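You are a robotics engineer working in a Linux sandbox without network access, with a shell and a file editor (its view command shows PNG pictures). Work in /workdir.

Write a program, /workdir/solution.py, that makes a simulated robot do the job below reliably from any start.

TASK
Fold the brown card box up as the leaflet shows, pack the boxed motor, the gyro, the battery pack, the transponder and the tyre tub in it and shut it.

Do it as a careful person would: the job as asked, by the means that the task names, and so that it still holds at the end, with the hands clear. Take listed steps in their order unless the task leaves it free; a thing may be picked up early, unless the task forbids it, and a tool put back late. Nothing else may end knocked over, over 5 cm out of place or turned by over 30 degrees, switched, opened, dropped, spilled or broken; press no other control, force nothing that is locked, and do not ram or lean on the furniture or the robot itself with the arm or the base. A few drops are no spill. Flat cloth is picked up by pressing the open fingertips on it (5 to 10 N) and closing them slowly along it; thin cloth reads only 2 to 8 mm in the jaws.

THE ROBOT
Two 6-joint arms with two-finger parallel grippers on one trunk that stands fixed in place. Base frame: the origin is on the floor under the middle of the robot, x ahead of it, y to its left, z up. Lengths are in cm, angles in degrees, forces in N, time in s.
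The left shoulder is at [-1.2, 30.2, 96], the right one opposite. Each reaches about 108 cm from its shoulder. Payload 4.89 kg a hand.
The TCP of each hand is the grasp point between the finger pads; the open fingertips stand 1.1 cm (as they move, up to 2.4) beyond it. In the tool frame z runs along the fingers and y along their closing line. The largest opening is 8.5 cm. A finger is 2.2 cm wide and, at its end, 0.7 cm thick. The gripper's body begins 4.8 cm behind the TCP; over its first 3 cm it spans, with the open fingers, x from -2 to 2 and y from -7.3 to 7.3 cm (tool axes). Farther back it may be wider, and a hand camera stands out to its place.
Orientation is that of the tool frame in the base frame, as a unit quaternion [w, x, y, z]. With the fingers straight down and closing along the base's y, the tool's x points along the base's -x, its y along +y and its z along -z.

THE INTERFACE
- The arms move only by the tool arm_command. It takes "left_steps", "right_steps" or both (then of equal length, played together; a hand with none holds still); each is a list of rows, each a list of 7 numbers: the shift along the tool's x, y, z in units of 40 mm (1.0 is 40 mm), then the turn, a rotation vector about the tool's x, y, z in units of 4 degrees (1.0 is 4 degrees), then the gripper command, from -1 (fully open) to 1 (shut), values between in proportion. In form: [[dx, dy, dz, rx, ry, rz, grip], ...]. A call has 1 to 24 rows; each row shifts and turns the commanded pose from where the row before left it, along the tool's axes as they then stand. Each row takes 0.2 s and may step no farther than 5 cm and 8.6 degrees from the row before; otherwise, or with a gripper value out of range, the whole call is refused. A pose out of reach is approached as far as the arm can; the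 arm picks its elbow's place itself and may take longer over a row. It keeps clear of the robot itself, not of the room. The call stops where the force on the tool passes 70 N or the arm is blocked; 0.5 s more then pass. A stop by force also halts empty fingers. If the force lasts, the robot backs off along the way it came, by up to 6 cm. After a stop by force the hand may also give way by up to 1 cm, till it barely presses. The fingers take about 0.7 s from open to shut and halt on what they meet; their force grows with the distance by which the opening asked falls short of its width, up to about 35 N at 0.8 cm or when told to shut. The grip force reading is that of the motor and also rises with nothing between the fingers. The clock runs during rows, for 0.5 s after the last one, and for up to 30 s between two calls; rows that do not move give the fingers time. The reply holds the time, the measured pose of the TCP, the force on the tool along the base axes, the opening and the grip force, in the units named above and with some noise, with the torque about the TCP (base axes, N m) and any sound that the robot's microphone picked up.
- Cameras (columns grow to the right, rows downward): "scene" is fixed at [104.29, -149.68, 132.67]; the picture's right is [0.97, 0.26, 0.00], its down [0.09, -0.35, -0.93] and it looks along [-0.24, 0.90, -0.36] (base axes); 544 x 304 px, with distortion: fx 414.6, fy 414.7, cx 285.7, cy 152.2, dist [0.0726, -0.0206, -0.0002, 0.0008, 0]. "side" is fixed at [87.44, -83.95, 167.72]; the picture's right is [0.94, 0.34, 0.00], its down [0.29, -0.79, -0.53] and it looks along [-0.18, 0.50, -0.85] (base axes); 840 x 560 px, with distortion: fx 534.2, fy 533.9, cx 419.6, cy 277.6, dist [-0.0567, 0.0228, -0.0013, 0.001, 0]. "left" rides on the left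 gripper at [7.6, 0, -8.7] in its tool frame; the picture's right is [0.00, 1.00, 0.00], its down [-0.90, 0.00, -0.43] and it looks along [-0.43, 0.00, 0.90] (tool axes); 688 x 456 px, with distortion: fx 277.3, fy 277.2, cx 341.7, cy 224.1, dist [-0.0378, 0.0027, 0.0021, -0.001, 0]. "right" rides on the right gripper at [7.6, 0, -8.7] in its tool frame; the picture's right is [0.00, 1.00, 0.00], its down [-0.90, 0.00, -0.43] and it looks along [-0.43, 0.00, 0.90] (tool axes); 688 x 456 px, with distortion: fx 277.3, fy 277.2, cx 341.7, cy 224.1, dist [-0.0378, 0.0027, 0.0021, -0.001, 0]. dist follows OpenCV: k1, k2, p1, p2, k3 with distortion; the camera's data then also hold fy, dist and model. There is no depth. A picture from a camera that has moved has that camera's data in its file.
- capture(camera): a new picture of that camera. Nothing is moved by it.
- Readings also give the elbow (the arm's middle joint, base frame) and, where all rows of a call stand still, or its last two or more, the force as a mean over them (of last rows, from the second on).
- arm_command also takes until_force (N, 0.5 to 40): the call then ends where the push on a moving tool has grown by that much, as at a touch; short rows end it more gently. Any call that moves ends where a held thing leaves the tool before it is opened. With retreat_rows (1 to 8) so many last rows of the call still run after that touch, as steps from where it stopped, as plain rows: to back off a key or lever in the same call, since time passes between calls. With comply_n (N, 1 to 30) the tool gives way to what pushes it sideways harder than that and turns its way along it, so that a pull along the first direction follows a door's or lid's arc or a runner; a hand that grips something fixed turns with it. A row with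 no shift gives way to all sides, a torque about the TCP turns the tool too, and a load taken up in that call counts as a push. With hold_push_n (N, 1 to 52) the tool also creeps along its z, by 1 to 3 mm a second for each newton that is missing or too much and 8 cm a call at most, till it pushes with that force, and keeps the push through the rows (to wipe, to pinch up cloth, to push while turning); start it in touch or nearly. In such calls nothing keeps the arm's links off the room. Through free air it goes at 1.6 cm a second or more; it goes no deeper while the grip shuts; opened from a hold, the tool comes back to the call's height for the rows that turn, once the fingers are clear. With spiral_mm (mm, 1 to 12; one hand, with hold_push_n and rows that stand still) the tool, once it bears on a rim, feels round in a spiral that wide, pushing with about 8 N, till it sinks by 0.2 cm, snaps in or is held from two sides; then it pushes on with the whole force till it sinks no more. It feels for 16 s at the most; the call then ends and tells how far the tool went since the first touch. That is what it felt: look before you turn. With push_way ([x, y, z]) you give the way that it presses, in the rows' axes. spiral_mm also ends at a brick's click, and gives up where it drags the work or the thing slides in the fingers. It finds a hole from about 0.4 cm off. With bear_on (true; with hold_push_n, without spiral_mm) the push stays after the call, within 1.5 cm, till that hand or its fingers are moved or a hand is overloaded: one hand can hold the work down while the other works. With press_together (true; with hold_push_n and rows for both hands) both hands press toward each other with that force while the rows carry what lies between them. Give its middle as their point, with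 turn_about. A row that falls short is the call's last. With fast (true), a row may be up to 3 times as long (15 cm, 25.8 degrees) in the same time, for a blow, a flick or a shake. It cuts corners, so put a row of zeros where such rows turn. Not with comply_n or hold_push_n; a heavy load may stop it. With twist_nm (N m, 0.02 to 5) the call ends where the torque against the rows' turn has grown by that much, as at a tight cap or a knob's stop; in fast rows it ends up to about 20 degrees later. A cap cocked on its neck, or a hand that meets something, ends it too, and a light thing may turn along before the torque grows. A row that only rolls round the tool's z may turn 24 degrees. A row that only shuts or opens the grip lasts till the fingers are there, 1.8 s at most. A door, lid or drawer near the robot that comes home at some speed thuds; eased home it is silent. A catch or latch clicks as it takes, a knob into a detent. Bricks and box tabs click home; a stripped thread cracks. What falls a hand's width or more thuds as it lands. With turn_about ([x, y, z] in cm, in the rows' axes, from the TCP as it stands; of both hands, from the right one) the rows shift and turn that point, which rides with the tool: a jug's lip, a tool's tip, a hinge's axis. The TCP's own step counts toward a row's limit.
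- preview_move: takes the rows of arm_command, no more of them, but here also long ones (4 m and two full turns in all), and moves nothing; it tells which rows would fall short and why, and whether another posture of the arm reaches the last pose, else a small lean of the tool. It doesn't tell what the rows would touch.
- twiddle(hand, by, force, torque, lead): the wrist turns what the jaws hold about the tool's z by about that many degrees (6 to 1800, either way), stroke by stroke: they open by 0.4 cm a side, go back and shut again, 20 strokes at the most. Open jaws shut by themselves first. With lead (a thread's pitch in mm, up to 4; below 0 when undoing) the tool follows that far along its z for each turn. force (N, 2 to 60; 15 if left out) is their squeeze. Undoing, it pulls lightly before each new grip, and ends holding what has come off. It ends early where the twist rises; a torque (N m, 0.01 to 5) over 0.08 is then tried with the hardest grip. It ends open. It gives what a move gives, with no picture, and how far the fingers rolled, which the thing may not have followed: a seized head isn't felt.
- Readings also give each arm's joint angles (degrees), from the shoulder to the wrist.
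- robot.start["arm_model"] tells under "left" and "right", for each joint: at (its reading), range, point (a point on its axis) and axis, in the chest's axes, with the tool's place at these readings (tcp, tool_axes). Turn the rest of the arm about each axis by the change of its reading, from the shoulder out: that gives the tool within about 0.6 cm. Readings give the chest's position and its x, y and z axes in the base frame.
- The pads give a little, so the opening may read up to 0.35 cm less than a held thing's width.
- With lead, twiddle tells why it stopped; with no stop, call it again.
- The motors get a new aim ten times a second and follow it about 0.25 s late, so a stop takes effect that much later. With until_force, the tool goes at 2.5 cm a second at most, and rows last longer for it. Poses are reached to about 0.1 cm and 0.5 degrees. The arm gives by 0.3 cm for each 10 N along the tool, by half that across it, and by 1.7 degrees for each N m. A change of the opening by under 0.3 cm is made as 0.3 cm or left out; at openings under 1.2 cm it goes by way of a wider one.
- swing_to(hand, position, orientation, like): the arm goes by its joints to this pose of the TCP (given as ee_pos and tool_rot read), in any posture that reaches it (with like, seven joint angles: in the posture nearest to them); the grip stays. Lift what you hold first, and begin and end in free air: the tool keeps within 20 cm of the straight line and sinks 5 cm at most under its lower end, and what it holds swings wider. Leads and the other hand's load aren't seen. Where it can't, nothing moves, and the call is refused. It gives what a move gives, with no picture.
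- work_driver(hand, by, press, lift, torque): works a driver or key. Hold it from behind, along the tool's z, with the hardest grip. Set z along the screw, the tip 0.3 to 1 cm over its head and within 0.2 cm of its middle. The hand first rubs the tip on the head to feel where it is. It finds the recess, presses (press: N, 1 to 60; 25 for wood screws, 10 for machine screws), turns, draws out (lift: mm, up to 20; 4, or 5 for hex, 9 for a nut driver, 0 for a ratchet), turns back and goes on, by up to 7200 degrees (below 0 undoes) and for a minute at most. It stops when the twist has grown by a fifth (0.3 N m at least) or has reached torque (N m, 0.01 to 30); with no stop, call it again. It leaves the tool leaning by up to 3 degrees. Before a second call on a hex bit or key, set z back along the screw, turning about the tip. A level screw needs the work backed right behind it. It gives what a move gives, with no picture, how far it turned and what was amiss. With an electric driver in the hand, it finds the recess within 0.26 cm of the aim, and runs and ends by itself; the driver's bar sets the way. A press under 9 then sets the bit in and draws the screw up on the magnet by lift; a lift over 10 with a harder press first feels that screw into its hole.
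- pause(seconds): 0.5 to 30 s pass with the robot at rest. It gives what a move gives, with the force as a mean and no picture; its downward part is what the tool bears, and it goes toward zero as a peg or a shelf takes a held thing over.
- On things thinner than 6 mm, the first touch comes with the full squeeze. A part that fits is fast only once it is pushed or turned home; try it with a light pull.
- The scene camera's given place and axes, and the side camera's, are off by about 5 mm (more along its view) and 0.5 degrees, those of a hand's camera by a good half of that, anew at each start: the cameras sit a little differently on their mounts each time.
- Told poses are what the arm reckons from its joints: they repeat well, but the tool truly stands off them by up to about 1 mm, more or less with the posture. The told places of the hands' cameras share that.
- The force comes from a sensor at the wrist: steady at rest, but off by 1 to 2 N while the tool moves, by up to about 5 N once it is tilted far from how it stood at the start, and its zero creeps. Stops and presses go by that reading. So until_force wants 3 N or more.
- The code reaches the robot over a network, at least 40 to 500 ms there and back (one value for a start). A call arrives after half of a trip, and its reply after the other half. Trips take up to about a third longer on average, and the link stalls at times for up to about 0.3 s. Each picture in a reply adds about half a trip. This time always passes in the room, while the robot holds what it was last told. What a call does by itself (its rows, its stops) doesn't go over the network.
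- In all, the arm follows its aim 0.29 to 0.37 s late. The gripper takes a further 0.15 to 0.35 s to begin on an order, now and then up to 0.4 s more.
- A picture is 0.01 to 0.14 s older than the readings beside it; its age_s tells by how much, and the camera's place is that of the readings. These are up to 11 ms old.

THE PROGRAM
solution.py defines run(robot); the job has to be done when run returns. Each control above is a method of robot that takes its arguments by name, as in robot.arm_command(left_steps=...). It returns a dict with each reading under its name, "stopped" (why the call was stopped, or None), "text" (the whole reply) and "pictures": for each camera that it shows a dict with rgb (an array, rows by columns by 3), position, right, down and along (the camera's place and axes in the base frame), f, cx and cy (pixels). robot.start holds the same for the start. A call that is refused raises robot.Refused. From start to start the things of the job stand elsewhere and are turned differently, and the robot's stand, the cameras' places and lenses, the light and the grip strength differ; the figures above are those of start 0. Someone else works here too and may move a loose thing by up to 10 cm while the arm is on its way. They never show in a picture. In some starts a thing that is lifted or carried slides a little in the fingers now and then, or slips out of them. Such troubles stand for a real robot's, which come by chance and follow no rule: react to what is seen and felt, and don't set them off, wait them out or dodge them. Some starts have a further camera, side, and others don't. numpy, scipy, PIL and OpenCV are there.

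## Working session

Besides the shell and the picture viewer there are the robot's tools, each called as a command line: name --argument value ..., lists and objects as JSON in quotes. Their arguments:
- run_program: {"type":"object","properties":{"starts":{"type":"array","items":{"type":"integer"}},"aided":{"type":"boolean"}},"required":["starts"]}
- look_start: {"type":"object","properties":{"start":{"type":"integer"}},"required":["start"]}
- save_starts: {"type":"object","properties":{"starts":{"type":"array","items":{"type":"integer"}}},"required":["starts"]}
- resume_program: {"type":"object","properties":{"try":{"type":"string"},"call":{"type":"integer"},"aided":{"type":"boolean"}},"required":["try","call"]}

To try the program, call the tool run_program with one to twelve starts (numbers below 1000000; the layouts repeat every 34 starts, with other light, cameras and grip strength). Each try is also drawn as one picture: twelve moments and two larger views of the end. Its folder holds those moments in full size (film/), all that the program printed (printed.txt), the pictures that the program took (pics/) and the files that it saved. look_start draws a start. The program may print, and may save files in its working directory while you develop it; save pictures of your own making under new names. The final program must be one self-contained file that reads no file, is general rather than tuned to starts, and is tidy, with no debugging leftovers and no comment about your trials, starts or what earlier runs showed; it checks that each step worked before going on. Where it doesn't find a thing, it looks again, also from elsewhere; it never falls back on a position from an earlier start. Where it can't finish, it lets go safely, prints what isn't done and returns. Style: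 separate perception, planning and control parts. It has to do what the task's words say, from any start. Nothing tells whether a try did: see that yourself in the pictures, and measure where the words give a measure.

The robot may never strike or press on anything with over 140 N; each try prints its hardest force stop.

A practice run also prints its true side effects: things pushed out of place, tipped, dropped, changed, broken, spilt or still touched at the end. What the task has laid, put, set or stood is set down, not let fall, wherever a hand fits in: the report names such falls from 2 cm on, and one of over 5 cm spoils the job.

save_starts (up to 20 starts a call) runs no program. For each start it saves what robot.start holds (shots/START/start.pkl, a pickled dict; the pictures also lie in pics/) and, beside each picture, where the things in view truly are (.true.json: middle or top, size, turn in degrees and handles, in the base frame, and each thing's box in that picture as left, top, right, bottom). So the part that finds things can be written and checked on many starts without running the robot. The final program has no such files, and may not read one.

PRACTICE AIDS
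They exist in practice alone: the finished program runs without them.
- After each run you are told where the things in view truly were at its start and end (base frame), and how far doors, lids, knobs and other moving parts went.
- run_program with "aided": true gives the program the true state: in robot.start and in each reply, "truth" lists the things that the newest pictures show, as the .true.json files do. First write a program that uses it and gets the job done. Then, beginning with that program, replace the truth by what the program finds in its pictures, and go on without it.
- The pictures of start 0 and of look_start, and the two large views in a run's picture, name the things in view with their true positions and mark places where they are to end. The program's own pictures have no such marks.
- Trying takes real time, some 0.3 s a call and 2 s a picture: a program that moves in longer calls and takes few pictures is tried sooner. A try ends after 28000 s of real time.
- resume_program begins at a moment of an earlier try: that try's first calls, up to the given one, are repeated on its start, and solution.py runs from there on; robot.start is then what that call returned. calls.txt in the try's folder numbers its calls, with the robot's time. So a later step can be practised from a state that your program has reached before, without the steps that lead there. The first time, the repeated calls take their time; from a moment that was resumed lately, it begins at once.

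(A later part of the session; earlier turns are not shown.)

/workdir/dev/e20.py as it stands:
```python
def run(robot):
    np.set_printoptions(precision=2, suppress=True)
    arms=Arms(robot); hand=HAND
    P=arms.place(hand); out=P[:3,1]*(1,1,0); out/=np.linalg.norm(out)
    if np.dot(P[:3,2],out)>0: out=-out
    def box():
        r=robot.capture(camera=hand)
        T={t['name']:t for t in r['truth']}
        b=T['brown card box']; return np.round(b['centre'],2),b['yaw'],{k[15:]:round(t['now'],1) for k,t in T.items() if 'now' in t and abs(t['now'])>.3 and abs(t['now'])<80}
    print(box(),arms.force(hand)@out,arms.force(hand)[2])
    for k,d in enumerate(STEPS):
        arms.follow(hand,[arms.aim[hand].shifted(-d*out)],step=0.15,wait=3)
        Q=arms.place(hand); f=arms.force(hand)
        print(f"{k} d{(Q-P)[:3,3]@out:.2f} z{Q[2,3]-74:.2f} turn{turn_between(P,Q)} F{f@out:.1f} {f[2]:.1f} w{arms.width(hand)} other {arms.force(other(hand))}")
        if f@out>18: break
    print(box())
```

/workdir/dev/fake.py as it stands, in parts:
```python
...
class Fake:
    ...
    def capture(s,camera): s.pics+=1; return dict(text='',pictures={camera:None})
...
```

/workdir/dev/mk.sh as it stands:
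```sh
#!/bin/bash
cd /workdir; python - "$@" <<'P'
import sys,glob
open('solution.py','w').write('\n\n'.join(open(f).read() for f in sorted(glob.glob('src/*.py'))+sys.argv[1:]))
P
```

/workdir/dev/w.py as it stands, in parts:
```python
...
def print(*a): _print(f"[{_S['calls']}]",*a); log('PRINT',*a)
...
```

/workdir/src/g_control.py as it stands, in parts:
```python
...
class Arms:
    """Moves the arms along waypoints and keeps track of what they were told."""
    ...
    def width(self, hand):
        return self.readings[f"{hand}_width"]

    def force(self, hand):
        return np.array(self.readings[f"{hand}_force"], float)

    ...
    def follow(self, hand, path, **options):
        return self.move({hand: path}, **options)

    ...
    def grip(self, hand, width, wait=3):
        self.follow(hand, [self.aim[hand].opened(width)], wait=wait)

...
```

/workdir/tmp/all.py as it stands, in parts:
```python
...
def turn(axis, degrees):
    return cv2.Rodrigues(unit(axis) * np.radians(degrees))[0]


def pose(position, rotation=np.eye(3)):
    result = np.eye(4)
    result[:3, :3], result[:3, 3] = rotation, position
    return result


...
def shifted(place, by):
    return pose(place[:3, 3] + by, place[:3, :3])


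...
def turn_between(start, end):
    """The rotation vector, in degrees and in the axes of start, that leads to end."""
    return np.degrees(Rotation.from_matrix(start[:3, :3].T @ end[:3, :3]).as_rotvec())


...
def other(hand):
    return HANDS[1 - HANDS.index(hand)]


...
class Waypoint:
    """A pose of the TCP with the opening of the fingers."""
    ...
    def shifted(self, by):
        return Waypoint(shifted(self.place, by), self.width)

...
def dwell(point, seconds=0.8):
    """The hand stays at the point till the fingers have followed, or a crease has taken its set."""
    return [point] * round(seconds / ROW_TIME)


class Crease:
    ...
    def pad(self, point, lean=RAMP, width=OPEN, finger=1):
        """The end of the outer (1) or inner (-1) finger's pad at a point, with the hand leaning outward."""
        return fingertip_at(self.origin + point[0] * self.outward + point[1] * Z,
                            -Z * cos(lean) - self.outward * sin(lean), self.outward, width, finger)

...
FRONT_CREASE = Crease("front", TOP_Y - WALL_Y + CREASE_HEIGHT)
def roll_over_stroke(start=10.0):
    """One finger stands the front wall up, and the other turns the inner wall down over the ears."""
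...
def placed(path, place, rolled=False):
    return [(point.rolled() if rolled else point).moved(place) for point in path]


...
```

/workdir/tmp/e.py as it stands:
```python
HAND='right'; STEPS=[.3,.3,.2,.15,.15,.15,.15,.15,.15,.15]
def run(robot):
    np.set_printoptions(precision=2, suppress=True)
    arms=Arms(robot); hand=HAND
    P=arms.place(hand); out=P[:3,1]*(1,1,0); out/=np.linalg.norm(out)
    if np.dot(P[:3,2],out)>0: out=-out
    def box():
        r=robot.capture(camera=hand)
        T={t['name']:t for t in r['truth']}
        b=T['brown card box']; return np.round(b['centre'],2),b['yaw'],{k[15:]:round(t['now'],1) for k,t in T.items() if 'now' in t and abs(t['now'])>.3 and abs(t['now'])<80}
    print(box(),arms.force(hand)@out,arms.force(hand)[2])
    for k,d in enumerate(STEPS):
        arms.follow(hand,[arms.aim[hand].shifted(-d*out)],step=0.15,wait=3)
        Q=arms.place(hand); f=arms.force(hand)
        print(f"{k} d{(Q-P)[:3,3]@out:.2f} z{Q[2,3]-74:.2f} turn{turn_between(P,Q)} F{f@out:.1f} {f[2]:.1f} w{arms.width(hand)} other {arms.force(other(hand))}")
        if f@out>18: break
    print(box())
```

```bash
cd /workdir; cat > dev/e21.py <<'E'
def run(robot):
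    np.set_printoptions(precision=2, suppress=True)
    arms=Arms(robot); hand=HAND
    def truth():
        T={}
        for cam in (hand,other(hand)):
            T.update({t['name']:t for t in robot.capture(camera=cam)['truth']})
        return T
    def ang(T): return {k[15:]:round(t['now']) for k,t in T.items() if k[15:] in('front wall','wall top','inner wall','left front ear','right front ear','left side','right side')}
    T=truth(); b=T['brown card box']; print(b['centre'],b['yaw'],ang(T))
    place=pose([*b['centre'][:2],74.0],turn(Z,b['yaw']))
    w=Waypoint(np.linalg.inv(place)@arms.place(hand),arms.width(hand))
    want=roll_over_stroke()[-1]
    print('offset',(w.place-want.place)[:3,3],turn_between(w.place,want.place),w.width,want.width)
    if KEEP: place=shifted(place,place[:3,:3]@((w.place-want.place)[:3,3]*(1,1,0)))
    arms.aim[hand]=Waypoint(arms.place(hand),want.width)
    for rows in VARIANTS:
        for out,height,lean,width,*n in rows:
            arms.follow(hand,placed(dwell(FRONT_CREASE.pad((out,height),lean,width),*n),place,False),step=.5,angle=3)
            s=f"{(out,height,lean,width)} w{arms.width(hand):.2f} g{arms.readings[hand+'_grasp_force']:.0f} F{place[:3,:3].T@arms.force(hand)} {arms.sounds}"
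            print(s,ang(truth()) if width<2.1 else '')
        th=arms.width(hand); arms.grip(hand,3.6); print('opened',arms.sounds,ang(truth()))
        if 'click' in arms.sounds or th<1.15: break
E
(echo "HAND='right'; KEEP=True; VARIANTS=[[(0.25, 1.5, 0, 3.6), (0.25, 0.35, 0, 3.6), (0.15, 0.35, 0, 2.6), (0.2, 0.5, 4, 2.0), (0.3, 0.8, 7, 1.1), (0.3, 1.0, 4, 0.0), (0.2, 1.05, 0, 0.0)]]"; cat dev/e21.py) > tmp/e.py; dev/mk.sh tmp/e.py
```

```text
(no output)
```

resume_program --try "078_start32" --call 314 --aided true

```text
start 32: the program ran to its end; ended at 937 s after 20 calls; force stops 0; side effects: parcel is still touched; picture: runs/081_start32/film.png
truly, at the start (base frame, cm): brown card box middle [79.0, -34.7, 74.1], turned 32.0 degrees; boxed motor middle [89.4, -57.6, 75.2], turned 105.0 degrees; brown card box inside top [78.9, -34.5, 74.3], turned 32.0 degrees; gyro middle [103.1, -47.1, 75.0], turned -84.0 degrees; battery pack middle [110.8, -49.8, 75.2], turned 105.0 degrees; transponder middle [54.9, 4.8, 75.0], turned -128.0 degrees; tyre tub middle [58.4, -0.5, 75.1], turned -140.0 degrees; brown card box lid flap middle [64.0, -10.5, 74.1], turned to 0.0 degrees (shut 90.0, open 0.0); brown card box left back ear middle [63.4, -32.7, 74.1], turned to 0.0 degrees (shut 90.0, open 0.0); brown card box left side middle [68.6, -41.1, 74.1], turned to 0.0 degrees (shut 90.0, open 0.0); brown card box lid middle [68.7, -18.2, 74.1], turned to 0.0 degrees (shut 90.0, open 0.0); brown card box left lid wing middle [59.1, -23.8, 74.1], turned to 0.0 degrees (shut 90.0, open 0.0); brown card box right lid wing middle [78.0, -12.0, 74.1], turned to 0.0 degrees (shut 90.0, open 0.0); card box leaflet middle [89.8, -9.1, 88.5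], turned -45.0 degrees; brown card box left front ear middle [73.9, -49.6, 74.1], turned to -0.0 degrees (shut 90.0, open 0.0); brown card box back wall middle [73.7, -26.2, 74.1], turned to -0.0 degrees (shut 90.0, open 0.0)
truly, at the end (base frame, cm): brown card box middle [67.0, -32.2, 74.1], turned 32.0 degrees; boxed motor middle [89.4, -57.6, 75.2], turned 105.0 degrees; brown card box inside top [66.9, -32.1, 74.3], turned 32.0 degrees; gyro middle [103.1, -47.1, 75.0], turned -84.0 degrees; battery pack middle [110.8, -49.8, 75.2], turned 105.0 degrees; transponder middle [54.9, 4.8, 75.0], turned -128.0 degrees; tyre tub middle [65.8, 10.3, 75.1], turned -140.0 degrees; brown card box inner wall middle [70.3, -37.5, 76.9], turned to 84.9 degrees (shut 90.0, open 0.0); brown card box front wall middle [71.0, -38.5, 76.7], turned to 88.7 degrees (shut 90.0, open 0.0); brown card box wall top middle [70.8, -38.3, 79.3], turned to 81.7 degrees (shut 90.0, open 0.0); brown card box right side middle [75.1, -27.1, 76.7], turned to 90.7 degrees (shut 90.0, open 0.0); brown card box right back ear middle [69.0, -22.7, 76.7], turned to 92.5 degrees (shut 90.0, open 0.0); brown card box left front ear middle [65.1, -41.8, 76.7], turned to 89.6 degrees (shut 90.0, open 0.0); brown card box right front ear middle [76.4, -34.7, 76.7], turned to 89.6 degrees (shut 90.0, open 0.0); brown card box back wall middle [61.7, -23.8, 74.1], turned to 0.1 degrees (shut 90.0, open 0.0); brown card box left side middle [58.8, -37.3, 76.7], turned to 90.7 degrees (shut 90.0, open 0.0)
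truly, parts that move: brown card box lid flap turns from 90 (shut) to 0 (open) degrees: 0 at the start, 0 to 0 on the way, -0 at the end; brown card box left back ear turns from 90 (shut) to 0 (open) degrees: 0 at the start, -26.8 to 163 on the way, 92.4 at the end; brown card box left side turns from 90 (shut) to 0 (open) degrees: 0 at the start, 0 to 91.6 on the way, 90.7 at the end; brown card box lid turns from 90 (shut) to 0 (open) degrees: 0 at the start, -0.1 to 0 on the way, -0 at the end; brown card box left lid wing turns from 90 (shut) to 0 (open) degrees: 0 at the start, 0 to 0.1 on the way, 0 at the end; brown card box right lid wing turns from 90 (shut) to 0 (open) degrees: 0 at the start, 0 to 0 on the way, 0 at the end; brown card box left front ear turns from 90 (shut) to 0 (open) degrees: -0 at the start, -26.8 to 165.5 on the way, 89.6 at the end; brown card box back wall turns from 90 (shut) to 0 (open) degrees: -0 at the start, -0 to 0.2 on the way, 0.1 at the end
[66.7, -31.7, 74.1] 31.0 {'inner wall': 45, 'wall top': 98, 'front wall': 90, 'right side': 91, 'left front ear': 90, 'right front ear': 90, 'left side': 91}
offset [-0.11  0.11  0.2 ] [ 0.09 -0.15 -0.26] 3.23 3.1059370076230377
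(0.25, 1.5, 0, 3.6) w3.68 g1 F[-0.86  1.1   3.  ]  
(0.25, 0.35, 0, 3.6) w3.68 g1 F[-0.67  2.97  1.7 ]  
(0.15, 0.35, 0, 2.6) w2.93 g6 F[-1.56 -0.46 -0.1 ]  
(0.2, 0.5, 4, 2.0) w2.67 g12 F[-0.08  4.13 -2.9 ]  {'inner wall': 63, 'front wall': 89, 'wall top': 96, 'right side': 91, 'left front ear': 90, 'right front ear': 90, 'left side': 91}
(0.3, 0.8, 7, 1.1) w2.60 g19 F[ 2.87  8.66 -7.9 ]  {'inner wall': 66, 'front wall': 89, 'wall top': 94, 'right side': 91, 'left front ear': 90, 'right front ear': 90, 'left side': 91}
(0.3, 1.0, 4, 0.0) w2.56 g18 F[ 2.89 15.3  -7.9 ]  {'inner wall': 70, 'front wall': 89, 'wall top': 91, 'right side': 91, 'left front ear': 90, 'right front ear': 90, 'left side': 91}
(0.2, 1.05, 0, 0.0) w2.11 g18 F[ 2.11  7.01 -6.9 ]  {'inner wall': 84, 'front wall': 89, 'wall top': 82, 'right side': 91, 'left front ear': 90, 'right front ear': 90, 'left side': 91}
opened  {'inner wall': 85, 'front wall': 89, 'wall top': 82, 'right side': 91, 'left front ear': 90, 'right front ear': 90, 'left side': 91}
```

```bash
cd /workdir; (echo "HAND='right'; KEEP=True; VARIANTS=[[(0.25, 1.5, 0, 3.6), (0.25, 0.35, 0, 3.6), (0.15, 0.35, 0, 2.6), (0.2, 0.5, 4, 2.0), (0.3, 0.8, 7, 1.1), (0.3, 1.0, 4, 0.0), (0.2, 1.05, 0, 0.0)]+[(0.3,1.05,5,0.0),(0.2,1.05,-2,0.0)]*3]"; cat dev/e21.py) > tmp/e.py; dev/mk.sh tmp/e.py; grep -n "74\|TABLE_H" src/d_perception.py | head
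```

```text
160:    points = np.stack([*np.meshgrid(span, span), np.full((len(span),) * 2, TABLE_HEIGHT)], -1)
174:            best = (scores.max(), pose(TABLE_HEIGHT * Z, turn(Z, angle)) @ pose((column - 80.5, row - 0.5, 0)))
```

resume_program --try "078_start32" --call 314 --aided true

```text
start 32: the program ran to its end; ended at 956 s after 38 calls; force stops 0; side effects: parcel is still touched; picture: runs/082_start32/film.png
truly, at the start (base frame, cm): brown card box middle [79.0, -34.7, 74.1], turned 32.0 degrees; boxed motor middle [89.4, -57.6, 75.2], turned 105.0 degrees; brown card box inside top [78.9, -34.5, 74.3], turned 32.0 degrees; gyro middle [103.1, -47.1, 75.0], turned -84.0 degrees; battery pack middle [110.8, -49.8, 75.2], turned 105.0 degrees; transponder middle [54.9, 4.8, 75.0], turned -128.0 degrees; tyre tub middle [58.4, -0.5, 75.1], turned -140.0 degrees; brown card box lid flap middle [64.0, -10.5, 74.1], turned to 0.0 degrees (shut 90.0, open 0.0); brown card box left back ear middle [63.4, -32.7, 74.1], turned to 0.0 degrees (shut 90.0, open 0.0); brown card box left side middle [68.6, -41.1, 74.1], turned to 0.0 degrees (shut 90.0, open 0.0); brown card box lid middle [68.7, -18.2, 74.1], turned to 0.0 degrees (shut 90.0, open 0.0); brown card box left lid wing middle [59.1, -23.8, 74.1], turned to 0.0 degrees (shut 90.0, open 0.0); brown card box right lid wing middle [78.0, -12.0, 74.1], turned to 0.0 degrees (shut 90.0, open 0.0); card box leaflet middle [89.8, -9.1, 88.5], turned -45.0 degrees; brown card box left front ear middle [73.9, -49.6, 74.1], turned to -0.0 degrees (shut 90.0, open 0.0); brown card box back wall middle [73.7, -26.2, 74.1], turned to -0.0 degrees (shut 90.0, open 0.0)
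truly, at the end (base frame, cm): brown card box middle [66.9, -32.1, 74.1], turned 32.0 degrees; boxed motor middle [89.4, -57.6, 75.2], turned 105.0 degrees; brown card box inside top [66.8, -32.0, 74.3], turned 32.0 degrees; gyro middle [103.1, -47.1, 75.0], turned -84.0 degrees; battery pack middle [110.8, -49.8, 75.2], turned 105.0 degrees; transponder middle [54.9, 4.8, 75.0], turned -128.0 degrees; tyre tub middle [65.8, 10.3, 75.1], turned -140.0 degrees; brown card box inner wall middle [70.4, -37.8, 76.9], turned to 99.4 degrees (shut 90.0, open 0.0); brown card box front wall middle [70.8, -38.4, 76.7], turned to 89.5 degrees (shut 90.0, open 0.0); brown card box wall top middle [70.6, -38.1, 79.3], turned to 79.7 degrees (shut 90.0, open 0.0); brown card box right side middle [75.2, -27.0, 76.7], turned to 88.8 degrees (shut 90.0, open 0.0); brown card box right back ear middle [69.1, -22.6, 76.8], turned to 92.5 degrees (shut 90.0, open 0.0); brown card box left front ear middle [64.8, -41.7, 76.8], turned to 89.6 degrees (shut 90.0, open 0.0); brown card box back wall middle [61.7, -23.6, 74.1], turned to 0.1 degrees (shut 90.0, open 0.0); brown card box left side middle [58.6, -37.2, 76.7], turned to 88.8 degrees (shut 90.0, open 0.0); brown card box left back ear middle [57.4, -29.8, 76.8], turned to 92.3 degrees (shut 90.0, open 0.0)
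truly, parts that move: brown card box lid flap turns from 90 (shut) to 0 (open) degrees: 0 at the start, 0 to 0 on the way, 0 at the end; brown card box left back ear turns from 90 (shut) to 0 (open) degrees: 0 at the start, 0 to 92.4 on the way, 92.3 at the end; brown card box left side turns from 90 (shut) to 0 (open) degrees: 0 at the start, 0 to 90.9 on the way, 88.8 at the end; brown card box lid turns from 90 (shut) to 0 (open) degrees: 0 at the start, -0.1 to 0 on the way, -0.1 at the end; brown card box left lid wing turns from 90 (shut) to 0 (open) degrees: 0 at the start, 0 to 0 on the way, 0 at the end; brown card box right lid wing turns from 90 (shut) to 0 (open) degrees: 0 at the start, 0 to 0 on the way, 0 at the end; brown card box left front ear turns from 90 (shut) to 0 (open) degrees: -0 at the start, -0 to 90 on the way, 89.6 at the end; brown card box back wall turns from 90 (shut) to 0 (open) degrees: -0 at the start, -0 to 0.2 on the way, 0.1 at the end
[66.7, -31.7, 74.1] 31.0 {'inner wall': 45, 'wall top': 98, 'front wall': 90, 'right side': 91, 'left side': 91}
offset [-0.11  0.11  0.2 ] [ 0.09 -0.15 -0.26] 3.23 3.1059370076230377
(0.25, 1.5, 0, 3.6) w3.68 g1 F[-0.77  1.05  3.  ]  
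(0.25, 0.35, 0, 3.6) w3.77 g2 F[-2.01  0.74  1.7 ]  
(0.15, 0.35, 0, 2.6) w2.88 g5 F[0.22 1.73 1.  ]  
(0.2, 0.5, 4, 2.0) w2.67 g13 F[ 0.48  5.66 -2.2 ]  {'inner wall': 63, 'front wall': 89, 'wall top': 97, 'right side': 91, 'left side': 91}
(0.3, 0.8, 7, 1.1) w2.60 g19 F[ 3.73  9.31 -8.1 ]  {'inner wall': 65, 'front wall': 89, 'wall top': 95, 'right side': 91, 'left side': 91}
(0.3, 1.0, 4, 0.0) w2.56 g18 F[ 4.07 16.1  -7.4 ]  {'inner wall': 68, 'front wall': 89, 'wall top': 93, 'right side': 91, 'left side': 91}
(0.2, 1.05, 0, 0.0) w2.16 g18 F[ 3.69  8.28 -6.5 ]  {'inner wall': 84, 'front wall': 89, 'wall top': 82, 'right side': 91, 'left side': 91}
(0.3, 1.05, 5, 0.0) w1.76 g16 F[ 2.08  7.15 -4.6 ]  {'inner wall': 96, 'front wall': 89, 'wall top': 75, 'right side': 91, 'left side': 91}
(0.2, 1.05, -2, 0.0) w1.72 g14 F[ 0.05  3.   -3.1 ]  {'inner wall': 99, 'front wall': 90, 'wall top': 73, 'right side': 88, 'left side': 88}
(0.3, 1.05, 5, 0.0) w1.20 g21 F[ 1.68  4.94 -4.5 ]  {'inner wall': 107, 'front wall': 90, 'wall top': 70, 'right side': 88, 'left side': 88, 'left front ear': 90}
(0.2, 1.05, -2, 0.0) w0.97 g18 F[ 0.92 -2.54 -3.1 ]  {'inner wall': 109, 'front wall': 90, 'wall top': 72, 'right side': 88, 'left front ear': 90, 'left side': 88}
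(0.3, 1.05, 5, 0.0) w1.12 g20 F[-0.15  4.99 -2.1 ]  {'inner wall': 108, 'front wall': 90, 'wall top': 72, 'right side': 88, 'left front ear': 90, 'left side': 88}
(0.2, 1.05, -2, 0.0) w0.97 g18 F[ 1.32 -1.49 -4.6 ] click, click {'inner wall': 101, 'front wall': 90, 'wall top': 80, 'right side': 89, 'left front ear': 90, 'left side': 89}
opened click, click {'inner wall': 99, 'front wall': 90, 'wall top': 80, 'right side': 89, 'left front ear': 90, 'left side': 89}
```

```bash
cd /workdir; cut -c1-200 runs/078_start22/log.txt | awk '{n=substr($1,2)+0; if(n>=5&&n<=32)print}' | grep -v "find_part.*\(gyro\|motor\|battery\|tyre\)"; echo; cut -c1-200 runs/078_start32/log.txt | awk '{n=substr($1,2)+0; if(n>=522&&n<=552)print}' | grep -v "find_part.*\(gyro\|transp\|battery\|tyre\)"
```

```text
[6 16s] calibrate -> n4 True boxerr [-0.02 -0.18] -0.2{'left': (array([-0.04,  0.08, -0.19]), array([ 0.07, -0.02, -0.18])), 'right': (array([0.01, 0.16, 0.22]), array([-0.23,  0.15, -0.08]))} cpu0
[6 16s] find_part -> right transponder err [0.17 0.02] -2 cpu0
[6 16s] survey -> boxerr [-0.02 -0.18] -0.2 at (52.4,16.9,90) boxed motor err [ 0.13 -0.05] -2; gyro err [0.31 0.13] 12; battery pack err [0.33 0.04] 3; transponder err [0.17 0.02] -2; tyre tub err [ 
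[6 16s] plan_place -> 13 steps (48.0,15.0,90) cpu17
[8 45s] carry_out ======== transponder left lean 0 h5.0 (11.1,17.0,60) > (9.0,25.0,60) {}
[9 45s] find_part -> left transponder err [ 0.16 -0.04] 2 cpu0
[12 54s] grip -> left 0.0 got 0.0 cpu0
[13 56s] grip -> left 5.4 got 5.36 cpu0
[14 58s] carry_out TROUBLE the fingers did not close on the transponder
[14 58s] settle_in TROUBLE the fingers did not close on the transponder
[14 58s] PRINT Mishap: the fingers did not close on the transponder.
[19 65s] find_part -> right transponder err [0.19 0.05] 6 cpu0
[19 65s] survey -> boxerr [-0.02 -0.16] -0.2 at (52.4,16.9,90) boxed motor err [ 0.13 -0.05] -2; gyro err [0.31 0.13] 12; battery pack err [0.33 0.04] 3; tyre tub err [ 0.07 -0.25] 64; transponder err
[19 65s] plan_place -> 13 steps (48.0,15.0,90) cpu15
[19 65s] slide right from (52.4,16.9,90)
[21 88s] check_place -> right boxerr [-0.02 -0.16] -0.2 cpu0
[25 95s] press -> right True want 15.0 got 14.6 cpu0
[27 99s] STOP stopped in row 3 (right hand): the held thing left the tool; the commanded pose is now the measured one {'right': array([0., 0., 1.])}
[30 103s] slide -> (48.9,15.3,90)boxerr [ 0.08 -0.13] -0.5 cpu1

[525 1569s] fold_state -> {'flap': 54} n1 truth {'right lid wing': 96, 'right back ear': 92, 'lid flap': 55, 'left back ear': 92, 'left lid wing': 96, 'right side': 89} cpu0
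[525 1569s] fold_state -> {'flap': 54} n1 truth {'right lid wing': 96, 'right back ear': 92, 'lid flap': 55, 'left back ear': 92, 'left lid wing': 96, 'right side': 89} cpu0
[525 1569s] check_fold -> boxerr [-0.09 -0.02] 0.2 cpu0
[525 1569s] plan_place -> 2 steps (50.0,10.0,77) cpu5
[528 1587s] carry_out ======== boxed motor right lean 0 h8.5 (83.8,7.4,152) > (47.6,14.8,167) {}
[529 1587s] find_part -> right boxed motor err [-0.05 -0.02] 5 cpu0
[532 1597s] grip -> right 0.0 got 0.0 cpu0
[533 1600s] grip -> right 5.6 got 5.64 cpu0
[534 1602s] carry_out TROUBLE the fingers did not close on the boxed motor
[534 1602s] PRINT Mishap: the fingers did not close on the boxed motor.
[540 1615s] find_part -> right boxed motor none cpu1
[542 1622s] find_part -> right boxed motor err [ 0.19 -0.06] -2 cpu1
[542 1622s] survey -> boxerr [ 0.15 -0.13] 0.2 at (49.8,9.8,77) gyro err [ 0.4  -0.16] 6; battery pack err [-0.2   0.06] 3; transponder err [ 0.06 -0.27] 0; tyre tub err [-0.01 -0.13] 90; boxed motor 
[544 1631s] carry_out ======== gyro right lean 15 h8.5 (85.7,24.4,135) > (46.2,9.5,167) {}
[548 1641s] grip -> right 0.0 got 4.2 cpu0
[552 1655s] STOP stopped in row 8 (right hand): the force on the tool changed by as much as was asked; the commanded pose now lies on the row's line, as far along as t {'right': array([-0.,  1.,  2.])
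```

```bash
cd /workdir; cat src/f_planning_places.py
```

```text
# ======================================================================================
# Planning: where the box and the parts go
# ======================================================================================

PART_REACH = 3.0
DRAG_LENGTH = 5.0
SLOTS = [(4.1, 3.4), (4.1, -2.4), (-1.2, 3.4), (-1.2, -2.4)]
ROUND_SLOT = (-5.8, 0.5)
STOWAGE = ((-8.3, -5.6), (8.3, 6.9))


def clear_of_fixtures(room, box, places):
    """For each place, how far the card would keep from the leaflet and the wall."""
    rim = box.at(np.eye(4)).rim()[::2]
    return block_clearance((rim @ np.swapaxes(places[:, :3, :3], 1, 2) + places[:, None, :3, 3], 0.0), room.fixtures())


def lies_safely(room, places):
    """For each place, whether the box's floor and lid would lie well on the table."""
    return np.min([room.inside(places[:, :3] @ (0, y, 0, 1)) for y in (-WALL_Y, LID_Y, (LID_Y + FLAP_Y) / 2)], 0) > 4.0


def ease_of(room, places, path):
    """For each place of the box, how much room and joint travel the better hand has left along the path."""
    keys = path[::max(1, len(path) // 9)] + path[-1:]
    best = np.full(len(places), -np.inf)
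    for hand, rolled in itertools.product(HANDS, (False, True)):
        poses = places[:, None] @ np.array([point.place for point in placed(keys, np.eye(4), rolled)])
        joints = joints_for(hand, poses.reshape(-1, 4, 4)).reshape(len(places), len(keys), 6)
        fine = np.flatnonzero(np.isfinite(joints).all((1, 2)) & (np.ptp(joints[..., 5], axis=1) < 200) & (best < 5))
        if len(fine):
            balls = arm_balls(hand, joints[fine].reshape(-1, 6), np.tile([point.width for point in keys], len(fine)))
            travel = np.minimum(joints[fine] - JOINT_LOW, JOINT_HIGH - joints[fine]).min((1, 2))
            best[fine] = np.maximum(best[fine], np.minimum(room.clearance(balls).reshape(len(fine), -1).min(1), travel / 4))
    return best


def plan_steps(room, box, steps, hitches):
    """The space that the hands take for all the steps, or None if one of them cannot be done here.

    hitches counts how often each step could not be done at other places; the likeliest to fail are tried first.
    """
    boxes = dict(zip(steps, itertools.accumulate(steps, lambda before, step: before.folded(step.result), initial=box)))
    taken = []
    for step in sorted(steps, key=lambda step: -hitches[step]):
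        team = plan_step(room, boxes[step], step)
        if team is None:
            hitches[step] += 1
            return None
        taken.append(team.balls)
    return joined(*taken)


def plan_place(room, box, steps):
    """A place for the box with room for the steps, not far from where it is, and the space that they take; or None."""
    facing = bearing(box.place[:3, 0]) - bearing(room.table[:3, 0])
    grid = np.array(list(itertools.product(np.arange(14.0, 84, 2), np.arange(6.0, 28, 1.5), facing + np.arange(-65, 66, 5))))
    places = np.array([box.place, *(moved_on_table(room.table, change) for change in grid)])
    costs = np.r_[-1.0, (np.linalg.norm(places[1:, :3, 3] - box.place[:3, 3], axis=1) + np.abs(grid[:, 2] - facing) / 2) / 25]
    places, costs = (column[lies_safely(room, places)] for column in (places, costs))
    ease = np.minimum(clear_of_fixtures(room, box, places), 5.0)
    for path in [step.path for step in steps[::-1]] + (list(tuck_strokes(WALL_LEANS[0])) if SHUTTING in steps else []):
        places, costs, ease = (column[ease > LEAST_ROOM + 0.4] for column in (places, costs, ease))
        ease = np.minimum(ease, ease_of(room, places, path))
    tried, hitches = [], Counter()
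    for place in (places[index] for index in np.argsort(costs - ease) if ease[index] > LEAST_ROOM + 0.4):
        if len(tried) < 50 and all(not is_near(place, earlier, 3, 7) for earlier in tried):
            tried.append(place)
            taken = plan_steps(room, box.at(place), steps, hitches)
            if taken:
                return place, taken
    return None


def finger_turn(start, end):
    """Card that is slid by pressing on it lags behind the fingers, so they turn farther than it should."""
    return np.clip(2.2 * turn_between(start, end)[2], -50, 50)


def plan_route(room, box, goal):
    """Places along which the box slides to the goal, drawn away from the leaflet on the way if need be.

    Card that is slid by pressing on it turns only while it moves, so it goes to and fro if the way is short.
    """
    along, back = room.table[:3, :2].T
    missing = abs(finger_turn(box.place, goal)) / 1.5 - gap(box.place, goal)[0]
    strokes = 0 if box.is_locked else int(max(0.0, missing) / 10 + 0.8)
    shares = np.linspace(0, 1, 4 * max(strokes, 2) + 1)
    sway = np.copysign(3.0, (goal - box.place)[:3, 3] @ along) * sin(360 * strokes * shares)
    routes = [np.array([shifted(blend(box.place, goal, share), aside * along - detour * sin(180 * share ** 0.6) * back)
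                        for share, aside in zip(shares, sway)]) for detour in (0, 3, 6)]
    return max(routes, key=lambda route: min(clear_of_fixtures(room, box, route[1:]).min(), 1.0)
               - 9 * (not lies_safely(room, route[1:]).all()))


def slide_paths(box, route):
    """Paths of a hand that takes the box along the route: by its front wall, or else by pressing on its floor."""
    if box.is_locked:
        grip = FRONT_CREASE.pad((0.15, 2.8), 0, 1.0).opened(3.0)
        return [[(grip.rolled() if rolled else grip).moved(place) for place in route] for rolled in (False, True)]
    angles = np.linspace(-0.5, 0.5, len(route)) * finger_turn(route[0], route[-1])
    return [[fingertip_at(place[:3, 3] + CARD * Z, -Z, turn(Z, start + angle) @ box.place[:3, 0], OPEN)
             for place, angle in zip(route, angles)] for start in range(0, 360, 180 if box.folds else 45)]


def plan_slide(room, box, route):
    """The sweep of the hand that slides the box, from above its start to above its end, or None."""
    sweeps = [sweep_of(room, hand, [path[0].shifted(HOLD_APPROACH * Z), *path, path[-1].shifted(HOLD_APPROACH * Z)])
              for path in slide_paths(box, route) for hand in HANDS]
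    return max((sweep for sweep in sweeps if sweep and sweep.room > LEAST_ROOM), key=lambda sweep: sweep.room, default=None)


def card_balls(box, places):
    """Balls that cover the card at these places."""
    dots = box.at(np.eye(4)).dots()
    return np.array([carry(place, dots) for place in places]), np.full(len(dots), 1.5)


def room_around(points, taken):
    """How far a part at each of the points would keep from the space taken."""
    points, (centres, radii) = np.reshape(points, (-1, 1, 3)) + Z, joined(taken)
    low = centres[0, :, 2] - radii < points[..., 2].max() + 8
    return ball_clearance((points, np.array([PART_REACH])), (centres[:, low], radii[low]))


def parking_places(room, start, near, taken, others):
    """Free places on the table, with their costs, not far from the point near; a hand can take a part there from above."""
    spots = carry(room.table, list(itertools.product(np.arange(5.0, 96, 2), np.arange(5.0, 46, 2), [0])))
    free = np.minimum(room_around(spots, taken), block_clearance((spots[:, None], PART_REACH), room.fixtures()))
    for place in others:
        free = np.minimum(free, np.linalg.norm(spots - place[:3, 3], axis=1) - 2 * PART_REACH)
    upright = np.array([pose(spot) for spot in spots])
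    ease = np.min([ease_of(room, upright, [fingertip_at(up * Z, -Z, closing, 5.0) for up in (0.5, 9)]) for closing in (X, Y)], 0)
    costs = np.linalg.norm(spots - near, axis=1) / 25 - np.minimum(free, 5.0) - 0.3 * np.minimum(ease, 3.0)
    picked = []
    for index in np.argsort(costs):
        if free[index] > 1.5 and ease[index] > LEAST_ROOM and len(picked) < 12 and all(
                np.linalg.norm(spots[index] - spots[earlier]) > 4 for earlier in picked):
            picked.append(index)
    return [(costs[index] + abs(angle) / 200, pose(spots[index], turn(Z, angle) @ start[:3, :3]))
            for index in picked for angle in range(-135, 181, 45)]


def stowage_room(part, place):
    """How far a part at this place in the box's frame keeps from where the wings and the flap come down."""
    points = carry(place, part.waist)[:, :2]
    return min((points - STOWAGE[0]).min(), (STOWAGE[1] - points).min())


def off_slot(part, place):
    """How far a part at this place in the box's frame is off the slots, which leave room for all."""
    if part.is_round:
        return np.linalg.norm(place[:2, 3] - ROUND_SLOT)
    return np.linalg.norm(place[:2, 3] - SLOTS, axis=1).min() + 2 * abs(place[0, 0])


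def slot_places(room, box, part, leeway):
    """Places in the box for a part, within leeway of a slot, with their costs; those by the side wall go first."""
    others = box.at(np.eye(4)).load_blocks(without=part)
    spots = [*SLOTS, ROUND_SLOT, *itertools.product(np.arange(-6.2, 6.3, 0.4), np.arange(-3.9, 5.2, 0.6))]
    choices = []
    for spot, angle in itertools.product(spots, (90,) if part.is_round else (90, 0)):
        place = pose((*spot, CARD), turn(Z, angle))
        free = min(stowage_room(part, place) + 0.4, block_clearance((carry(place, part.waist)[None], 0.0), others)[0])
        if off_slot(part, place) < leeway and free > 0.6 and room.inside(carry(box.place, place[:3, 3])) > 0.5:
            choices.append((off_slot(part, place) - 4 * min(free, 1.0) + 1.5 * (spot[0] < 1.5), place))
    picked = []
    for cost, place in sorted(choices, key=lambda choice: choice[0]):
        if len(picked) < 14 and not any(is_near(place, earlier, 1.5, 45) for _, earlier in picked):
            picked.append((cost, place))
    return [(cost, box.place @ place @ pose(np.zeros(3), turn(Z, angle)))
            for cost, place in picked for angle in range(0, 360, 30 if part.is_round else 180)]


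def grasp_on(part, angle, lean, depth=np.inf):
    """The fingers close along angle, and reach no farther than depth beyond the part's near end."""
    closing, ahead = heading(angle), np.copysign(1, lean) * heading(angle + 90)
    half_length = part.size[0 if abs(sin(angle)) > 0.7 else 1] / 2
    reach, lean = min(0.8 * abs(sin(lean)), depth - half_length), abs(lean)
    sides = part.waist[part.waist @ ahead < reach + 2.6] @ closing
    tip = reach * ahead + (sides.min() + sides.max()) / 2 * closing + (0.75 + 0.8 * sin(lean)) * Z
    return fingertip_at(tip, ahead * sin(lean) - Z * cos(lean), closing, np.ptp(sides))


def grasps_on(part, rough=False):
    """The ways to hold a part, in its frame, with their costs; rough ones reach farther, but may turn it."""
    angles = range(0, 360, 30 if part.is_round else 90)
    grasps = [(abs(lean) / 30, grasp_on(part, angle, lean)) for angle in angles for lean in (0, 15, -15, 30, -30, 44, -44, 56, -56)]
    for angle, twist, lean, depth in itertools.product(angles, (0, 12, -12, 24, -24), (44, -44, 56, -56), (2.0, 1.3)):
        if rough and not (part.is_round and (twist or depth < 2)):
            grasps.append((5 - depth + abs(twist) / 12 + abs(lean) / 30, grasp_on(part, angle + twist, lean, depth)))
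    return [(cost + (grasp.width > part.size[1] + 1), grasp) for cost, grasp in grasps]


@dataclass
class Transfer:
    """A hand's grasp on a part, in the part's frame, and how it takes the part from start to goal."""
    part: Part
    hand: str
    grasp: Waypoint
    spare: float
    start: np.ndarray
    goal: np.ndarray
    height: float = 0.0

    def approach(self):
        around = self.grasp.moved(self.start).opened(self.grasp.width + self.spare)
        return [around.drawn_back(4.0).shifted(5 * Z), around.drawn_back(1.0).shifted(2.5 * Z), around]

    def carriage(self):
        ends = [self.grasp.moved(place) for place in (self.start, self.goal)]
        return [ends[0], *(end.shifted(self.height * Z) for end in ends), ends[1]]

    def retreat(self):
        loose = self.grasp.moved(self.goal).opened(self.grasp.width + 0.9)
        return [loose, loose.shifted(HOLD_APPROACH * Z)]


def plan_transfers(room, part, start, goals, blocks, rough=False):
    """Yields ways to take the part from start to one of the goals, which come with costs; the cheapest first."""
    def passes_over(transfer):
        corners = carry(np.linalg.inv(transfer.grasp.place), part.corners)
        high = np.array([carry(point.place, corners) for point in refined(transfer.carriage()[1:3], 1.0, 12)])
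        return block_clearance((high, 0.0), blocks + room.fixtures()).min() > 1.8

    choices = []
    for hand, (cost, grasp) in itertools.product(HANDS, grasps_on(part, rough) if goals else []):
        takes = (Transfer(part, hand, grasp, spare, start, start) for spare in (2.6, 1.4))
        take = next((take for take in takes if is_clear(room, hand, take.approach(), blocks)), None)
        if take:
            ends = joints_for(hand, [goal @ grasp.place for _, goal in goals])
            choices += [(cost - take.spare / 2 + more + gap(start, goal)[1] / 300, replace(take, goal=goal))
                        for (more, goal), end in zip(goals, ends) if np.isfinite(end).all()]
    for _, transfer in sorted(choices, key=lambda choice: choice[0])[:1500]:
        if is_clear(room, transfer.hand, transfer.retreat(), blocks):
            lifts = filter(passes_over, (replace(transfer, height=height) for height in (5.0, 8.5, 13.0, 18.0)))
            yield from itertools.islice((lift for lift in lifts if is_clear(room, lift.hand, lift.carriage(), blocks)), 1)


def corrected(room, transfer, seen, blocks):
    """The transfer made to begin where the part is seen, as nearly as the arm can follow; or None."""
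    starts = (seen, pose(seen[:3, 3], transfer.start[:3, :3]), transfer.start)
    for start in starts if is_near(seen, transfer.start, 2.0, 20.0) else ():
        change = replace(transfer, start=start)
        if is_near(start, seen, 0.5, 9.0) and is_clear(room, change.hand, change.approach() + change.carriage(), blocks, 0.4):
            return change
    return None


def plan_fetchings(room, part, start, stops, goals, blocks):
    """Yields ways to take the part to one of the stops, from which it can then be taken on to one of the goals."""
    leads_on = {}
    for transfer in plan_transfers(room, part, start, stops if goals else [], blocks, rough=True):
        stop = transfer.goal[:3, 3 if part.is_round else slice(4)].tobytes()
        if stop not in leads_on:
            leads_on[stop] = next(plan_transfers(room, part, transfer.goal, goals, blocks), None)
        if leads_on[stop]:
            yield transfer


def plan_drag(room, part, start, blocks):
    """A hand and the path on which its fingertips press on the part and draw it toward the table's middle, or None."""
    inset = np.array(part.size[:2]) / 2 - 1.1
    spots = [carry(start, (*(inset * side), part.size[2])) for side in itertools.product((-1, 0, 1), repeat=2)]
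    choices = []
    for hand in HANDS:
        toward = bearing(SHOULDER[hand] - start[:3, 3])
        keys = list(itertools.product(spots, range(32, 69, 6), toward + np.arange(-92, 93, 4), range(0, 360, 90)))
        touches = [standing_on(*key) for key in keys]
        joints = joints_for(hand, [touch.place for touch in touches], slack=0.5)
        fine = np.flatnonzero(np.isfinite(joints[:, 0]))
        for index, least in zip(fine, room.clearance(arm_balls(hand, joints[fine], 0.0)) if len(fine) else []):
            depth = np.dot(start[:3, 3] - keys[index][0], heading(toward))
            choices.append((min(least, 2.0) + 0.6 * depth + min(joints[index, 2], 20) / 15, hand, touches[index]))
    middle = bearing(carry(room.table, (Room.LENGTH / 2, 10, 0)) - start[:3, 3])
    ways = [way for way in DRAG_LENGTH * np.array([heading(middle + aside) for aside in (0, 25, -25, 50, -50)])
            if block_clearance((carry(shifted(start, way), part.waist)[None], 0.0), blocks + room.fixtures())[0] > 1.0]
    for (_, hand, touch), way in itertools.product(sorted(choices, key=lambda choice: -choice[0])[:60], ways):
        path = [touch.drawn_back(3.0).shifted(4 * Z), touch.shifted(Z), touch, touch.shifted(way), touch.shifted(way + 4 * Z)]
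        if is_clear(room, hand, path, blocks, slack=0.5):
            return hand, path
    return None
```

```bash
cd /workdir; (echo "HAND='right'; STEPS=[.3,.2,.15,.15,.15,.15,.15,.15,.15,.15]"; cat dev/e20.py) > tmp/e.py; dev/mk.sh tmp/e.py
```

```text
(no output)
```

resume_program --try "078_start33" --call 71 --aided true

```text
start 33: the program ran to its end; ended at 192 s after 5 calls; force stops 0; side effects: parcel is still touched; picture: runs/083_start33/film.png
truly, at the start (base frame, cm): brown card box middle [76.3, -32.4, 74.1], turned 66.0 degrees; boxed motor middle [89.8, -58.8, 75.2], turned -60.0 degrees; brown card box inside top [76.2, -32.3, 74.3], turned 66.0 degrees; gyro middle [105.5, -42.9, 75.0], turned 43.0 degrees; battery pack middle [111.1, -51.5, 75.2], turned -173.0 degrees; transponder middle [66.3, 5.6, 75.0], turned 25.0 degrees; tyre tub middle [47.7, -7.3, 75.1], turned 32.0 degrees; brown card box right lid wing middle [63.0, -14.0, 74.1], turned to 0.0 degrees (shut 90.0, open 0.0); brown card box lid flap middle [50.5, -20.6, 74.1], turned to 0.0 degrees (shut 90.0, open 0.0); brown card box left back ear middle [62.2, -39.4, 74.1], turned to 0.0 degrees (shut 90.0, open 0.0); brown card box left lid wing middle [53.7, -34.3, 74.1], turned to 0.0 degrees (shut 90.0, open 0.0); brown card box right back ear middle [72.3, -17.1, 74.1], turned to 0.0 degrees (shut 90.0, open 0.0); brown card box lid middle [58.6, -24.3, 74.1], turned to -0.0 degrees (shut 90.0, open 0.0); brown card box left side middle [71.3, -43.5, 74.1], turned to 0.0 degrees (shut 90.0, open 0.0); card box leaflet middle [89.8, -9.1, 88.5], turned -45.0 degrees; brown card box back wall middle [67.2, -28.2, 74.1], turned to -0.0 degrees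 (shut 90.0, open 0.0)
truly, at the end (base frame, cm): brown card box middle [72.5, -29.5, 74.1], turned 50.0 degrees; boxed motor middle [89.8, -58.8, 75.2], turned -60.0 degrees; brown card box inside top [72.3, -29.4, 74.3], turned 50.0 degrees; gyro middle [105.5, -42.9, 75.0], turned 43.0 degrees; battery pack middle [111.1, -51.5, 75.2], turned -173.0 degrees; transponder middle [66.3, 5.6, 75.0], turned 25.0 degrees; tyre tub middle [47.1, 3.9, 75.1], turned 32.0 degrees; brown card box left side middle [64.5, -38.8, 74.2], turned to 0.5 degrees (shut 90.0, open 0.0); brown card box back wall middle [64.9, -23.1, 74.1], turned to 0.1 degrees (shut 90.0, open 0.0); brown card box right side middle [80.4, -20.2, 74.2], turned to 0.4 degrees (shut 90.0, open 0.0); brown card box right back ear middle [72.8, -13.8, 74.2], turned to 0.3 degrees (shut 90.0, open 0.0); brown card box left back ear middle [57.0, -32.4, 74.2], turned to 0.4 degrees (shut 90.0, open 0.0); brown card box left front ear middle [72.2, -45.3, 74.2], turned to 0.0 degrees (shut 90.0, open 0.0); brown card box front wall middle [80.1, -36.0, 74.2], turned to 0.1 degrees (shut 90.0, open 0.0); brown card box lid middle [57.7, -16.9, 74.2], turned to -0.1 degrees (shut 90.0, open 0.0); brown card box right lid wing middle [64.6, -8.3, 74.2], turned to 0.1 degrees (shut 90.0, open 0.0)
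truly, parts that move: brown card box right lid wing turns from 90 (shut) to 0 (open) degrees: 0 at the start, 0 to 0.1 on the way, 0.1 at the end; brown card box lid flap turns from 90 (shut) to 0 (open) degrees: 0 at the start, 0 to 0 on the way, 0 at the end; brown card box left back ear turns from 90 (shut) to 0 (open) degrees: 0 at the start, 0 to 0.4 on the way, 0.4 at the end; brown card box left lid wing turns from 90 (shut) to 0 (open) degrees: 0 at the start, 0 to 0.1 on the way, 0.1 at the end; brown card box right back ear turns from 90 (shut) to 0 (open) degrees: 0 at the start, 0 to 0.3 on the way, 0.3 at the end; brown card box lid turns from 90 (shut) to 0 (open) degrees: -0 at the start, -0.1 to -0 on the way, -0.1 at the end; brown card box left side turns from 90 (shut) to 0 (open) degrees: 0 at the start, 0 to 0.5 on the way, 0.5 at the end; brown card box back wall turns from 90 (shut) to 0 (open) degrees: -0 at the start, -0 to 0.1 on the way, 0.1 at the end
(array([ 72.5, -29.5,  74.1]), 50.0, {'left side': 0.5, 'right side': 0.4, 'left back ear': 0.4}) 2.2190966059202824 -2.6
0 d-0.02 z1.23 turn[-0.32  0.12 -0.01] F8.0 -2.3 w8.51 other [-3.4  3.3 26.9]
1 d-0.04 z1.20 turn[-0.69  0.14  0.21] F16.9 -1.0 w8.55 other [-3.4  3.5 26.6]
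2 d-0.04 z1.15 turn[-0.8   0.18  0.21] F19.4 -0.5 w8.55 other [-3.2  3.4 26.9]
(array([ 72.5, -29.5,  74.1]), 50.0, {'left side': 0.5, 'right side': 0.4, 'left back ear': 0.4})
```

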